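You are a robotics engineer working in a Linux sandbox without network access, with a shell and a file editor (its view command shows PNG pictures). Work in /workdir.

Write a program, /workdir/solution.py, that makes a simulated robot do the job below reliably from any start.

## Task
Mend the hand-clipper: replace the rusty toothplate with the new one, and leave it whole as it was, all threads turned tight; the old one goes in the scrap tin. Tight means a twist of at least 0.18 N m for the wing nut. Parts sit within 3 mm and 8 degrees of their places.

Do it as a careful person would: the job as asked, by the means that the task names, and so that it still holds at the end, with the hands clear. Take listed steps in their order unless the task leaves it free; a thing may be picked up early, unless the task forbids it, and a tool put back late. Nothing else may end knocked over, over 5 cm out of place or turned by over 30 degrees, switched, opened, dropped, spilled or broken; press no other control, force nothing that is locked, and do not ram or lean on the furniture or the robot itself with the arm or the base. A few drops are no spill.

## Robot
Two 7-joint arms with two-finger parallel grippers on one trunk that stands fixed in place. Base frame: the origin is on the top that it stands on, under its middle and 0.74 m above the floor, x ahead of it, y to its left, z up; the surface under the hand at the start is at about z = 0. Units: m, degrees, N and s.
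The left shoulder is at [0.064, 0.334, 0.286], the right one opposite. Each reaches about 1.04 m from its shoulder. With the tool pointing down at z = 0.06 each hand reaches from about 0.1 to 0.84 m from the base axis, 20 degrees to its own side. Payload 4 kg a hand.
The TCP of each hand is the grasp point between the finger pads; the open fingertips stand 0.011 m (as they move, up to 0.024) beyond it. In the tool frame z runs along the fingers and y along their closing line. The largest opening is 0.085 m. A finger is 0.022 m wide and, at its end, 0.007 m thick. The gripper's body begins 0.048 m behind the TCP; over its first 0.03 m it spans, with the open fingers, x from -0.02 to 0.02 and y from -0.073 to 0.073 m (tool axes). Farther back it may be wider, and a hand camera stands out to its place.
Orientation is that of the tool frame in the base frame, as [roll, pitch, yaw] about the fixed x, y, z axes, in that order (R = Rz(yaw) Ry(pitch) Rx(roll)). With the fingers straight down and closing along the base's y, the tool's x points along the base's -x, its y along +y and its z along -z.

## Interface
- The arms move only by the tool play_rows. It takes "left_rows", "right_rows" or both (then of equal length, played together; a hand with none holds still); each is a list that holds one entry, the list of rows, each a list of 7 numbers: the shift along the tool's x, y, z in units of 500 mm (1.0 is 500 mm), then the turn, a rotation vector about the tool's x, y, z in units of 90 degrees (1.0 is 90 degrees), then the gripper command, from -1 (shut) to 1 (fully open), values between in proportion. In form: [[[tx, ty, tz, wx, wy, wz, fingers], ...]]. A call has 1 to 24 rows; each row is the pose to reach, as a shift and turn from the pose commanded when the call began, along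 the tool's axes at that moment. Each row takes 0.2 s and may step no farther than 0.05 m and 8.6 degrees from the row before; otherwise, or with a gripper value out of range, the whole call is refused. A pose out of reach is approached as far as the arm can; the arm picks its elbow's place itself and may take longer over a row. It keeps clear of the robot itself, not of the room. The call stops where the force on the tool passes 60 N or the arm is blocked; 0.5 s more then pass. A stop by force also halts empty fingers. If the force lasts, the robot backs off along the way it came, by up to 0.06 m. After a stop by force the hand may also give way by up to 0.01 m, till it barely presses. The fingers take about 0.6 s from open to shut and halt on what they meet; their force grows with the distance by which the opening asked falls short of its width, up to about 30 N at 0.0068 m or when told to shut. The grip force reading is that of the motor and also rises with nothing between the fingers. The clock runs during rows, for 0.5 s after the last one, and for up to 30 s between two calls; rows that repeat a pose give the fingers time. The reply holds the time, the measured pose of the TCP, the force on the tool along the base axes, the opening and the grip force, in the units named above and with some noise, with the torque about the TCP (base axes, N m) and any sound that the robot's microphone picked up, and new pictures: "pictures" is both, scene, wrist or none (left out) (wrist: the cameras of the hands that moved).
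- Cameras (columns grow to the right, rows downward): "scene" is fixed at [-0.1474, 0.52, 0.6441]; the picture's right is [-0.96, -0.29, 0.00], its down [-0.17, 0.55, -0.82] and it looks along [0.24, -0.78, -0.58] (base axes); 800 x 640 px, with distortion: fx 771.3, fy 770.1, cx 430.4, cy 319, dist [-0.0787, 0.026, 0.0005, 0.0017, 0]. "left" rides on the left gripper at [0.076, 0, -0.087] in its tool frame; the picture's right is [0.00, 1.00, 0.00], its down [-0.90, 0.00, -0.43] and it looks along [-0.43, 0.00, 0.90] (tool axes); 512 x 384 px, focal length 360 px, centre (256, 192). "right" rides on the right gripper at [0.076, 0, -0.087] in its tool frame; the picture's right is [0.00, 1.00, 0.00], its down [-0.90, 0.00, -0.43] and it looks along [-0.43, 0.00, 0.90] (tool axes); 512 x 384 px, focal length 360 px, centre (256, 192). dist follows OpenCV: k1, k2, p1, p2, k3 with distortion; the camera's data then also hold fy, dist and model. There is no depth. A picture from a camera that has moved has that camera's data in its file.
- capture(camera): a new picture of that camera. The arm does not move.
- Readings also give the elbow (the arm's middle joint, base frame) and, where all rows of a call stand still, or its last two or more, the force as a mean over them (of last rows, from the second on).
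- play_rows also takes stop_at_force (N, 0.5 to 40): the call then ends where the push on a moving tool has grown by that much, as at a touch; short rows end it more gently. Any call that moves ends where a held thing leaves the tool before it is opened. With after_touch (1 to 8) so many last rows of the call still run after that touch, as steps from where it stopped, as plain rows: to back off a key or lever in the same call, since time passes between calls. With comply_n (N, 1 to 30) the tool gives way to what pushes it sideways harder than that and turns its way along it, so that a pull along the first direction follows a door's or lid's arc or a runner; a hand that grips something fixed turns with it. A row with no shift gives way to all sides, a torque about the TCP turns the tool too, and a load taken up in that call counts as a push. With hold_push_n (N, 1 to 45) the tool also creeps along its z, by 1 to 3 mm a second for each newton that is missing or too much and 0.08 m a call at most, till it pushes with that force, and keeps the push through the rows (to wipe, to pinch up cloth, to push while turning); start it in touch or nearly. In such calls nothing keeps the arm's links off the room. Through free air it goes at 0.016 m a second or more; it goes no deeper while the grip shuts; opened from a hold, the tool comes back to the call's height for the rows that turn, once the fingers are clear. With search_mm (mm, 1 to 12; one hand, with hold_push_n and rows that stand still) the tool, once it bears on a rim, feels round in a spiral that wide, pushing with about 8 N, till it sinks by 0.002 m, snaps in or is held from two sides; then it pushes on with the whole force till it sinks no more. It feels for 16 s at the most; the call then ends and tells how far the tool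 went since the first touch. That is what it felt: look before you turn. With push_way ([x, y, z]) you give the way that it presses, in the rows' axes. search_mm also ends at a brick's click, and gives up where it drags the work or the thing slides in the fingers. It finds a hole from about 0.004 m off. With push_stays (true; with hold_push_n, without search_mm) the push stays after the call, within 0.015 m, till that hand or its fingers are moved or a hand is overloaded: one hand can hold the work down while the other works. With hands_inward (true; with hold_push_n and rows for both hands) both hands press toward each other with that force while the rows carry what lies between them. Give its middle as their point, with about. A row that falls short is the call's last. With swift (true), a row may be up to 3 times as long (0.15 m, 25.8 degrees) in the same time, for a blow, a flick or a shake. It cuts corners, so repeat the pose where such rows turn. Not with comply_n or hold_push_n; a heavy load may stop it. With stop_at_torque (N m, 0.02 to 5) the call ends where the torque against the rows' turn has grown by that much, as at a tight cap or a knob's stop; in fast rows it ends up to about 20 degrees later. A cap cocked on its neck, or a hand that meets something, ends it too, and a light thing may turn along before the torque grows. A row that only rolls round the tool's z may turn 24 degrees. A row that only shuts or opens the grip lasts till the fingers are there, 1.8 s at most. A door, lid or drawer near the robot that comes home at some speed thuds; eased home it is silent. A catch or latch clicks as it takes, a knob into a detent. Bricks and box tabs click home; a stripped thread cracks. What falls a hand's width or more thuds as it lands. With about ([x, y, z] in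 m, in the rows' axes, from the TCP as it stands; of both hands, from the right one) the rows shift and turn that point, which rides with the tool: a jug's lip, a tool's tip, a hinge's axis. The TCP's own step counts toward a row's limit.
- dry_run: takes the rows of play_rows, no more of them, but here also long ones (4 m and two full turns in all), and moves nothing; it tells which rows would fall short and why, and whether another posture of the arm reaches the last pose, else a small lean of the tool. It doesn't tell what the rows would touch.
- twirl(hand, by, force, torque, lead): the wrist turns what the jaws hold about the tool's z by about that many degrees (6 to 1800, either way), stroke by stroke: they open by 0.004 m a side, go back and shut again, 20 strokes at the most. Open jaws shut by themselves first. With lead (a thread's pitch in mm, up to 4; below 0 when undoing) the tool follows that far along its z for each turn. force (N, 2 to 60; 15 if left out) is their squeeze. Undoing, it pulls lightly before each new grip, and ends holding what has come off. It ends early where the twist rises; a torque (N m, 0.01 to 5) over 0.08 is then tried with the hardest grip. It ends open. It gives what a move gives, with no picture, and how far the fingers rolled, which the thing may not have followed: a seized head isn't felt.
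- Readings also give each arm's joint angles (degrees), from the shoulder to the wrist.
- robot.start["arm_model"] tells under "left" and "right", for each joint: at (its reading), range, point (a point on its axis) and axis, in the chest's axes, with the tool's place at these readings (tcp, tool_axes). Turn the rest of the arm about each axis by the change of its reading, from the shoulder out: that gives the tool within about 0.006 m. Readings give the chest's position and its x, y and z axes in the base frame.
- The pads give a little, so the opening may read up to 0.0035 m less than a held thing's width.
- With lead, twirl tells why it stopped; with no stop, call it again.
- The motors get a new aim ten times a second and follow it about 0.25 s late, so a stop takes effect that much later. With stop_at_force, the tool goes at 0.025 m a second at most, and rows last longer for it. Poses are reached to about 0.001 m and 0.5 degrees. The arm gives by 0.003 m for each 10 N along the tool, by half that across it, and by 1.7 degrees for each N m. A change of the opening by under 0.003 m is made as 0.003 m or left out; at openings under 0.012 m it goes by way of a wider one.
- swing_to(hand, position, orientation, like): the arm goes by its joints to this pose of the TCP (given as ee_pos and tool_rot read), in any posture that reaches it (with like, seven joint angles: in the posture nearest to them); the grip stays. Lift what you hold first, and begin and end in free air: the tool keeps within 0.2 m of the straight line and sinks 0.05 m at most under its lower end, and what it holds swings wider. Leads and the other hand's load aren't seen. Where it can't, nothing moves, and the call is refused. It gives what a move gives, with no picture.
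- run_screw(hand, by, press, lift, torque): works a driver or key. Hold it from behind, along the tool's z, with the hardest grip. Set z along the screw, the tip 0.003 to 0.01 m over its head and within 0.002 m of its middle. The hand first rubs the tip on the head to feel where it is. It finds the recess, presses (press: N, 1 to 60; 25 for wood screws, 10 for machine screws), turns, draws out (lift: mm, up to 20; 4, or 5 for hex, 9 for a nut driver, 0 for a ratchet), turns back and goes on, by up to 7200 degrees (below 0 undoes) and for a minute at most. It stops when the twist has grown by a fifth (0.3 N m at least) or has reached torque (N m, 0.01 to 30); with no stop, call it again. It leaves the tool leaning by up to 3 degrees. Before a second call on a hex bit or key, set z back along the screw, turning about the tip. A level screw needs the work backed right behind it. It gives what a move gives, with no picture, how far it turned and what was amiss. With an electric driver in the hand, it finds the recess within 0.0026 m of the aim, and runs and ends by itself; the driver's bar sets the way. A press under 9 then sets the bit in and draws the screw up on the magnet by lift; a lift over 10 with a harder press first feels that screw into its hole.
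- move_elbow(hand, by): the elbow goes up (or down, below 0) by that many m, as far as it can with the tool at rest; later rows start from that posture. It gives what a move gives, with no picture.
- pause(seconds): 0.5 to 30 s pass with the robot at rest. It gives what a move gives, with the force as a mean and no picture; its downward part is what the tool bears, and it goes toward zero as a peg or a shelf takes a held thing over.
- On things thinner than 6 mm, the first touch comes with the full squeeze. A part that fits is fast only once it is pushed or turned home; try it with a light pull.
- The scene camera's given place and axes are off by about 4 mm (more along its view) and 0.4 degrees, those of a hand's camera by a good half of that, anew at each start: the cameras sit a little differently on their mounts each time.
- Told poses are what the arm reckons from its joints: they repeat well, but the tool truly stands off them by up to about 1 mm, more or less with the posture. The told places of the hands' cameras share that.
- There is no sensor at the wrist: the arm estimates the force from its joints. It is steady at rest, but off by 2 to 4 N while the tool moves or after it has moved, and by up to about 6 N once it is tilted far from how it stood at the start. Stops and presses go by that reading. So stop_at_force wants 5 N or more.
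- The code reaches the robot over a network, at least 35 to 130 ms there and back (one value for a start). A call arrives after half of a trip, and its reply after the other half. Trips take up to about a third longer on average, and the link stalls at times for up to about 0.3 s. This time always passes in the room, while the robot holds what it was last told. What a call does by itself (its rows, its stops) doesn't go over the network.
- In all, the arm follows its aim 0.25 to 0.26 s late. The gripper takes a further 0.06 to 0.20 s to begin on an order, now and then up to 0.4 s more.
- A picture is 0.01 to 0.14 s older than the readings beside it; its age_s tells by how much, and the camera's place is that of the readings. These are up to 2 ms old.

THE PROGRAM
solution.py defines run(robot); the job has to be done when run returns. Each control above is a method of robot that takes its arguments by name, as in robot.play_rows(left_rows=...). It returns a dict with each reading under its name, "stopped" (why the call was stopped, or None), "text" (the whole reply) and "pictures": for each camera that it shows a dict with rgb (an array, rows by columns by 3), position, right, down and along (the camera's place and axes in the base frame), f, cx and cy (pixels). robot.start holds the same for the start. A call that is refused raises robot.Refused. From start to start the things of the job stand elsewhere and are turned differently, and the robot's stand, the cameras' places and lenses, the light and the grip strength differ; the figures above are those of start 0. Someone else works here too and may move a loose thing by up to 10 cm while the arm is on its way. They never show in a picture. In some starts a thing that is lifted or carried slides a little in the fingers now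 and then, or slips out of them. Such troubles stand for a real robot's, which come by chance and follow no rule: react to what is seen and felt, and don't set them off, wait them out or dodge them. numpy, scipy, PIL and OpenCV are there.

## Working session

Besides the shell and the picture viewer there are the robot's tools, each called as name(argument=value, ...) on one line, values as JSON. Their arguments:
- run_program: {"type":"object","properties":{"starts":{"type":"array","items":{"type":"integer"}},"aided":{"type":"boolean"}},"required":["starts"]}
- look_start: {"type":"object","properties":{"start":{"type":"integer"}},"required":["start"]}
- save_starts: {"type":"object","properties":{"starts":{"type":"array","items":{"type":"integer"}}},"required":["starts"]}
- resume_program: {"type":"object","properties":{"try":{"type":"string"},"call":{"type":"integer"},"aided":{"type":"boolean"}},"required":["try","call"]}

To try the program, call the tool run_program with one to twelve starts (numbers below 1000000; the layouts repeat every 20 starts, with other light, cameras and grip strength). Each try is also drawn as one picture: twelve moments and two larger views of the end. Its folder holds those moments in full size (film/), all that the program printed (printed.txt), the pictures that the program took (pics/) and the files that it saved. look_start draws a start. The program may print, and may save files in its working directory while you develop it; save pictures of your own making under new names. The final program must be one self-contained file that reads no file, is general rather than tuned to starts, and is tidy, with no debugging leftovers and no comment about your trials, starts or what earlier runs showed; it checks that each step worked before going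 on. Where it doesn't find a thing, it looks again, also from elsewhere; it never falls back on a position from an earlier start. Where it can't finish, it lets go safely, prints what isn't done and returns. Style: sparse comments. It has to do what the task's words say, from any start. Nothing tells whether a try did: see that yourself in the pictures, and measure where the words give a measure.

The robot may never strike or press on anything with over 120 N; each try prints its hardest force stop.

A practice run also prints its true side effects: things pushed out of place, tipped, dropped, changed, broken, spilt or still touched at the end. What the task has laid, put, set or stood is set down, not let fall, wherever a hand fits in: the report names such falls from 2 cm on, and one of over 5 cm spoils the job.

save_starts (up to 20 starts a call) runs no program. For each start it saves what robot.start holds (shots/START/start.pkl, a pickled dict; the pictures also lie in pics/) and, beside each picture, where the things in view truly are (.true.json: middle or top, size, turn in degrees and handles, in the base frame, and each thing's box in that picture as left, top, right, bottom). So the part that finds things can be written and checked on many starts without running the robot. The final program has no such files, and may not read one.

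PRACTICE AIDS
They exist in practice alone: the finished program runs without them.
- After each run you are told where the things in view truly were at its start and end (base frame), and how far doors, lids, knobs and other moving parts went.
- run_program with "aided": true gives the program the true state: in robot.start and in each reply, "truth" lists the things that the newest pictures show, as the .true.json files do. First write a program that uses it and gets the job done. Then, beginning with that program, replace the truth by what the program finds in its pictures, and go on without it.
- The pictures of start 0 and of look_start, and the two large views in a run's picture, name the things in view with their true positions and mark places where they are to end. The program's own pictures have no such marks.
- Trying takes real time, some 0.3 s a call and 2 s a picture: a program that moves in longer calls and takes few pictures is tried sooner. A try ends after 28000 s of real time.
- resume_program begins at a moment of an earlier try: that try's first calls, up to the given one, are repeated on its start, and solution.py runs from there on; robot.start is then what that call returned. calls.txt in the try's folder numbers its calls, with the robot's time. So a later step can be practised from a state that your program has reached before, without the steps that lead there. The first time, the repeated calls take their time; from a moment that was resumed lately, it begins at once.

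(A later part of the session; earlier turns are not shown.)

View /tmp/m1.png

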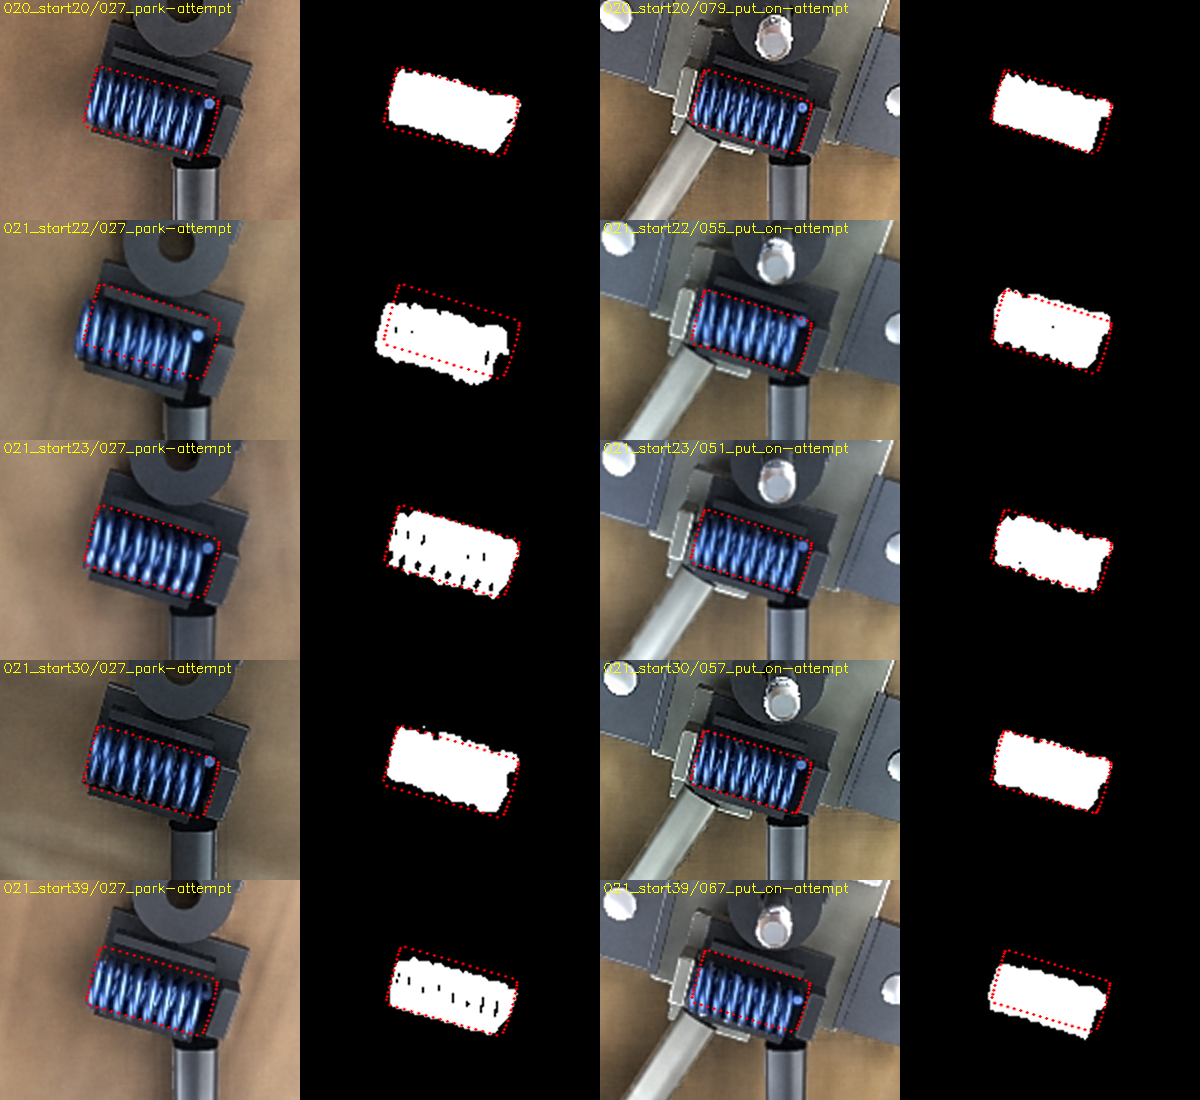

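```bash
cd /workdir; for r in 021_start22 021_start23 021_start30 021_start29 020_start20; do echo == $r; awk '/^[0-9]+ put on/{p=1} /^[0-9]+ (pick|tighten|lay|take|look)/{p=0} p' runs/$r/log.txt | grep -v "block\|regard\|spot" | sed 's/tq.*//' | cut -c1-150; done | head -120
```

```text
== 021_start22
16 put on the new toothplate | call 241 t 414 cpu 34
      play {'stop_at_force': 5} None at [139.7 -48.1  65.6] goal [140.05 -48.    65.4 ] F [-3.1  0.  -0.3] 
      play {'stop_at_force': 5} touch at [139.6 -48.3  65.5] goal [140.05 -48.    63.4 ] F [-2.   0.7  0.8] 
18 put on the thumb handle | call 275 t 455 cpu 36
      play {'stop_at_force': 5} None at [ 125.9 -112.5   96.3] goal [ 125.45 -112.82   96.76] F [0.  0.6 0.3] 
      play {'stop_at_force': 8} None at [ 125.8 -112.3   63.1] goal [ 125.45 -112.82   63.76] F [-2.   0.1  0.5] 
      play {'stop_at_force': 5} touch at [ 126.1 -112.5   60.6] goal [ 125.45 -112.82   58.76] F [-1.8  1.5  1.5] 
20 put on the finger lever | call 310 t 502 cpu 37
      play {'stop_at_force': 5} None at [ 157.8 -113.   102.1] goal [ 157.96 -113.13  101.69] F [-1.8 -0.4  1.1] 
      play {'stop_at_force': 8} None at [ 158.5 -112.4   75.9] goal [ 157.96 -113.13   75.19] F [-1.2  1.5 -0.8] 
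      play {'stop_at_force': 5} None at [ 158.1 -112.4   72. ] goal [ 157.96 -113.13   70.19] F [-1.   1.5  2.1] 
22 put on the head cover | call 342 t 540 cpu 38
      play {'stop_at_force': 11} None at [140.  -66.3  85.4] goal [139.7  -65.72  85.88] F [-1.8 -0.5  0.9] 
      play {'stop_at_force': 8} None at [140.3 -66.4  76.2] goal [139.7  -65.72  75.58] F [-1.8  1.3  0.9] 
      play {'stop_at_force': 5} touch at [139.9 -66.3  72.4] goal [139.7  -65.72  70.58] F [-1.9  0.8  3.2] 
24 put on the washer | call 376 t 575 cpu 39
      play {'stop_at_force': 11} None at [140.  -65.9  96. ] goal [140.03 -65.2   96.63] F [-2.1  0.5  2.8] 
      play {'stop_at_force': 8} None at [139.8 -66.1  90.2] goal [140.03 -65.2   90.63] F [-0.3 -1.1  1.3] 
      play {'stop_at_force': 5} touch at [140.1 -65.8  87.3] goal [140.03 -65.2   85.63] F [-1.4 -0.8  2.4] 
26 put on the wing nut | call 405 t 610 cpu 39
      play {'stop_at_force': 5} touch at [139.6 -65.  102.3] goal [139.29 -65.12  98.52] F [-1.2  0.2  1.8] 
   t632 comes_off #69  w13.2 False dz 0.00 
== 021_start23
14 put on the new toothplate | call 218 t 352 cpu 25
      play {'stop_at_force': 5} touch at [ 289.9 -195.9   64.4] goal [ 290.1  -196.     64.54] F [-0.1  1.   0.4] 
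      play {'stop_at_force': 5} None at [ 289.9 -195.9   64.4] goal [ 290.1  -196.     62.54] F [-0.8  2.6  4.1] 
16 put on the thumb handle | call 249 t 392 cpu 25
      play {'stop_at_force': 5} None at [ 275.9 -262.6   96.8] goal [ 275.98 -263.05   97.12] F [ 0.  -1.3 -1.2] 
      play {'stop_at_force': 8} None at [ 276.1 -263.    63.8] goal [ 275.98 -263.05   64.12] F [-0.3  0.5 -0.7] 
      play {'stop_at_force': 5} None at [ 275.9 -263.3   62. ] goal [ 275.98 -263.05   59.12] F [0.  0.6 3.1] 
18 put on the finger lever | call 276 t 423 cpu 26
      play {'stop_at_force': 5} None at [ 308.3 -264.1   97.7] goal [ 308.35 -263.88   97.18] F [-1.  0. -1.] 
      play {'stop_at_force': 8} None at [ 308.  -263.8   70.4] goal [ 308.35 -263.88   70.68] F [-0.7 -0.2 -1.1] 
      play {'stop_at_force': 5} None at [ 308.6 -264.2   67.7] goal [ 308.35 -263.88   65.68] F [-1.3  0.4  1.8] 
20 put on the head cover | call 306 t 454 cpu 27
      play {'stop_at_force': 11} None at [ 290.5 -216.2   84.9] goal [ 290.42 -215.94   85.74] F [ 0.7 -0.7 -0.3] 
      play {'stop_at_force': 8} None at [ 290.5 -215.8   74.4] goal [ 290.42 -215.94   75.44] F [-0.7 -0.1 -0.5] 
      play {'stop_at_force': 5} None at [ 290.7 -216.4   72.3] goal [ 290.42 -215.94   70.44] F [-1.   1.5  2.9] 
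24 put on the washer | call 349 t 508 cpu 29
      play {'stop_at_force': 11} None at [ 290.4 -215.5   95.9] goal [ 290.06 -215.18   96.47] F [ 0.   0.2 -0.6] 
      play {'stop_at_force': 8} None at [ 290.5 -215.4   89.9] goal [ 290.06 -215.18   90.47] F [ 0.1  0.4 -0.6] 
      play {'stop_at_force': 5} None at [ 290.6 -216.    87.2] goal [ 290.06 -215.18   85.47] F [-0.7  1.5  2.9] 
26 put on the wing nut | call 376 t 535 cpu 29
      play {'stop_at_force': 5} touch at [ 289.9 -215.   102.9] goal [ 290.29 -215.17   98.2 ] F [-0.4  0.1  0.3] 
   t558 comes_off #67  w14.0 False dz 0.10 
== 021_start30
18 put on the new toothplate | call 239 t 373 cpu 32
      play {'stop_at_force': 5} None at [140.2   3.9  66.2] goal [140.28   3.92  65.71] F [ 0.8 -0.6  0.7] 
      play {'stop_at_force': 5} touch at [140.2   4.   66.2] goal [140.28   3.92  63.71] F [ 0.1 -0.3  1. ] 
20 put on the thumb handle | call 270 t 406 cpu 33
      play {'stop_at_force': 5} None at [125.9 -62.   96.3] goal [125.78 -61.97  96.54] F [ 1.2 -1.3 -1. ] 
      play {'stop_at_force': 8} None at [125.9 -61.8  63.2] goal [125.78 -61.97  63.54] F [-1.1 -0.8 -0.3] 
      play {'stop_at_force': 5} touch at [125.9 -62.1  60.8] goal [125.78 -61.97  58.54] F [-1.2 -2.   0.9] 
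22 put on the finger lever | call 302 t 439 cpu 34
      play {'stop_at_force': 5} None at [156.9 -63.3  97.1] goal [157.32 -63.36  97.17] F [-1.4 -1.9 -1.6] 
      play {'stop_at_force': 8} None at [156.8 -63.4  70.5] goal [157.32 -63.36  70.67] F [-0.2 -0.6 -1. ] 
      play {'stop_at_force': 5} touch at [156.8 -63.5  68. ] goal [157.32 -63.36  65.67] F [-1.1 -0.7 -0.3] 
24 put on the head cover | call 332 t 471 cpu 35
      play {'stop_at_force': 11} None at [139.8 -15.5  85.7] goal [140.02 -15.02  85.72] F [-0.9 -0.3  0.5] 
      play {'stop_at_force': 8} None at [139.8 -15.6  75.4] goal [140.02 -15.02  75.42] F [ 0.7 -0.9 -2.4] 
      play {'stop_at_force': 5} touch at [139.8 -16.   72.3] goal [140.02 -15.02  70.42] F [-0.4 -1.   0.4] 
26 put on the washer | call 367 t 505 cpu 36
      play {'stop_at_force': 11} None at [140.  -16.   97.4] goal [139.88 -15.03  97.1 ] F [ 0.2 -1.1  0.6] 
      play {'stop_at_force': 8} None at [140.  -15.7  91.3] goal [139.88 -15.03  91.1 ] F [-0.2 -1.5  0.5] 
      play {'stop_at_force': 5} touch at [140.3 -15.4  87.9] goal [139.88 -15.03  86.1 ] F [ 0.7 -0.8  1. ] 
28 put on the wing nut | call 391 t 529 cpu 36
      play {'stop_at_force': 5} touch at [139.7 -15.1 102.5] goal [139.61 -14.39  97.8 ] F [ 0.5 -1.4  0.3] 
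   t545 comes_off #71  w14.1 False dz 0.10 
== 021_start29
118 put on the new toothplate | call 1203 t 1331 cpu 62
      play {'stop_at_force': 5} None at [237.9 -39.6  65.3] goal [238.32 -40.07  65.25] F [0.3 0.2 1.8] 
      play {'stop_at_force': 5} None at [237.9 -39.6  65.3] goal [238.32 -40.07  63.25] F [0.  0.7 5.1] 
120 put on the thumb handle | call 1236 t 1369 cpu 63
      play {'stop_at_force': 5} None at [275.3 -96.6  97.2] goal [275.28 -96.77  97.4 ] F [ 0.3  0.5 -2.3] 
      play {'stop_at_force': 8} None at [275.6 -97.4  64.1] goal [275.28 -96.77  64.4 ] F [ 0.   0.6 -1.3] 
      play {'stop_at_force': 5} touch at [275.1 -97.5  61.6] goal [275.28 -96.77  59.4 ] F [-0.2  0.9  0.2] 
122 put on the finger lever | call 1266 t 1403 cpu 64
      play {'stop_at_force': 5} None at [297.6 -74.2  97.2] goal [297.75 -73.65  96.83] F [-1.  -0.7 -1. ] 
      play {'stop_at_force': 8} None at [297.9 -74.2  70.1] goal [297.75 -73.65  70.33] F [-0.6  0.9 -0.6] 
      play {'stop_at_force': 5} touch at [298.  -74.   67.6] goal [297.75 -73.65  65.33] F [-0.5  0.5  0.4] 
124 put on the head cover | call 1296 t 1436 cpu 65
      play {'stop_at_force': 11} None at [251.4 -52.3  85.8] goal [251.77 -52.26  85.7 ] F [ 0.  -0.4  0.5] 
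      play {'stop_at_force': 8} None at [251.4 -52.4  75.6] goal [251.77 -52.26  75.4 ] F [-0.5  0.2 -0.5] 
      play {'stop_at_force': 5} touch at [251.6 -52.5  72. ] goal [251.77 -52.26  70.4 ] F [-0.4  0.5  0.1] 
126 put on the washer | call 1327 t 1472 cpu 66
      play {'stop_at_force': 11} None at [251.4 -52.4  96. ] goal [251.57 -52.26  96.34] F [-0.1  0.   0.1] 
      play {'stop_at_force': 8} None at [251.3 -52.6  90.6] goal [251.57 -52.26  90.34] F [-0.1 -0.1 -0.5] 
      play {'stop_at_force': 5} None at [251.2 -53.   86.8] goal [251.57 -52.26  85.34] F [-0.8 -1.4  2.4] 
128 put on the wing nut | call 1354 t 1500 cpu 66
      play {'stop_at_force': 5} touch at [252.4 -53.  105.4] goal [251.98 -52.78  98.26] F [ 0.2  0.3 -0.3] 
   t1515 comes_off #273  w14.1 False dz -0.60 
== 020_start20
18 put on the new toothplate | call 327 t 488 cpu 34
      play {'stop_at_force': 5} None at [ 190.6 -146.2   65.8] goal [ 190.45 -146.43   65.89] F [ 0.7 -1.1 -1.5] 
      play {'stop_at_force': 5} None at [ 190.6 -146.3   65.6] goal [ 190.45 -146.43   63.89] F [0.5 0.4 2.4] 
20 put on the thumb handle | call 361 t 532 cpu 34
      play {'stop_at_force': 5} None at [ 176.7 -212.3   96.8] goal [ 176.67 -211.96   97.43] F [ 0.2 -1.1 -1.6] 
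      play {'stop_at_force': 7} None at [ 176.5 -212.1   63.7] goal [ 176.67 -211.96   64.43] F [-0.5 -0.2 -1. ] 
      play {'stop_at_force': 5} touch at [ 176.5 -212.4   61.2] goal [ 176.67 -211.96   59.43] F [ 0.2 -0.8 -0.4] 
22 put on the finger lever | call 388 t 563 cpu 35
      play {'stop_at_force': 5} None at [ 207.9 -213.2   97.3] goal [ 207.66 -213.08   97.3 ] F [0.9 0.1 0.4] 
      play {'stop_at_force': 7} None at [ 207.3 -212.7   71.1] goal [ 207.66 -213.08   70.8 ] F [-0.7  0.7 -2.7] 
      play {'stop_at_force': 5} None at [ 207.4 -213.3   67.2] goal [ 207.66 -213.08   65.8 ] F [-0.1 -1.1  1. ] 
24 put on the head cover | call 411 t 589 cpu 36
      play {'stop_at_force': 5} touch at [ 190.5 -165.    90.7] goal [ 190.79 -164.58   86.12] F [-1.5 -3.7 -0.8] 
      play {'stop_at_force': 5} touch at [ 190.6 -164.8   90.7] goal [ 190.65 -164.5    86.12] F [ 1.4 -2.5  1. ] 
      play {'stop_at_force': 5} touch at [ 190.1 -164.8   92.4] goal [ 190.73 -163.5    86.12] F [ 0.6 -2.  -0.3] 
      play {'stop_at_force': 5} touch at [ 190.9 -165.9   90.8] goal [ 190.73 -166.06   86.12] F [-1.1 -0.3  0.8] 
      play {'stop_at_force': 5} touch at [ 190.8 -165.8   92.3] goal [ 192.02 -164.87   86.12] F [-0.3  0.6 -2.1] 
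      play {'stop_at_force': 5} None at [ 189.5 -165.1   87.3] goal [ 189.27 -164.69   86.12] F [ 2.8 -2.7 -0.8] 
      play {'stop_at_force': 7} None at [ 189.3 -165.1   76.6] goal [ 190.47 -164.69   75.82] F [ 1.5 -3.4 -1.3] 
      play {'stop_at_force': 5} None at [ 189.2 -165.2   72.4] goal [ 190.47 -164.69   70.82] F [ 1.8 -1.1  0.3] 
26 put on the washer | call 506 t 676 cpu 38
      play {'stop_at_force': 5} None at [ 190.4 -164.6   97.3] goal [ 190.84 -164.28   97.14] F [-1.3 -1.8 -2.3] 
      play {'stop_at_force': 7} None at [ 190.4 -164.5   91.2] goal [ 190.84 -164.28   91.14] F [-0.6 -1.5 -0.6] 
      play {'stop_at_force': 5} None at [ 190.5 -164.8   87.4] goal [ 190.84 -164.28   86.14] F [-0.7 -2.4  1.2] 
28 put on the wing nut | call 539 t 709 cpu 39
      play {'stop_at_force': 5} touch at [ 191.5 -164.8  102.9] goal [ 191.2  -165.25   98.43] F [ 0.3  1.  -2.9] 
      pull z 102.4 goal 106.4 [ -2.7  -3.5 -11.1]
```

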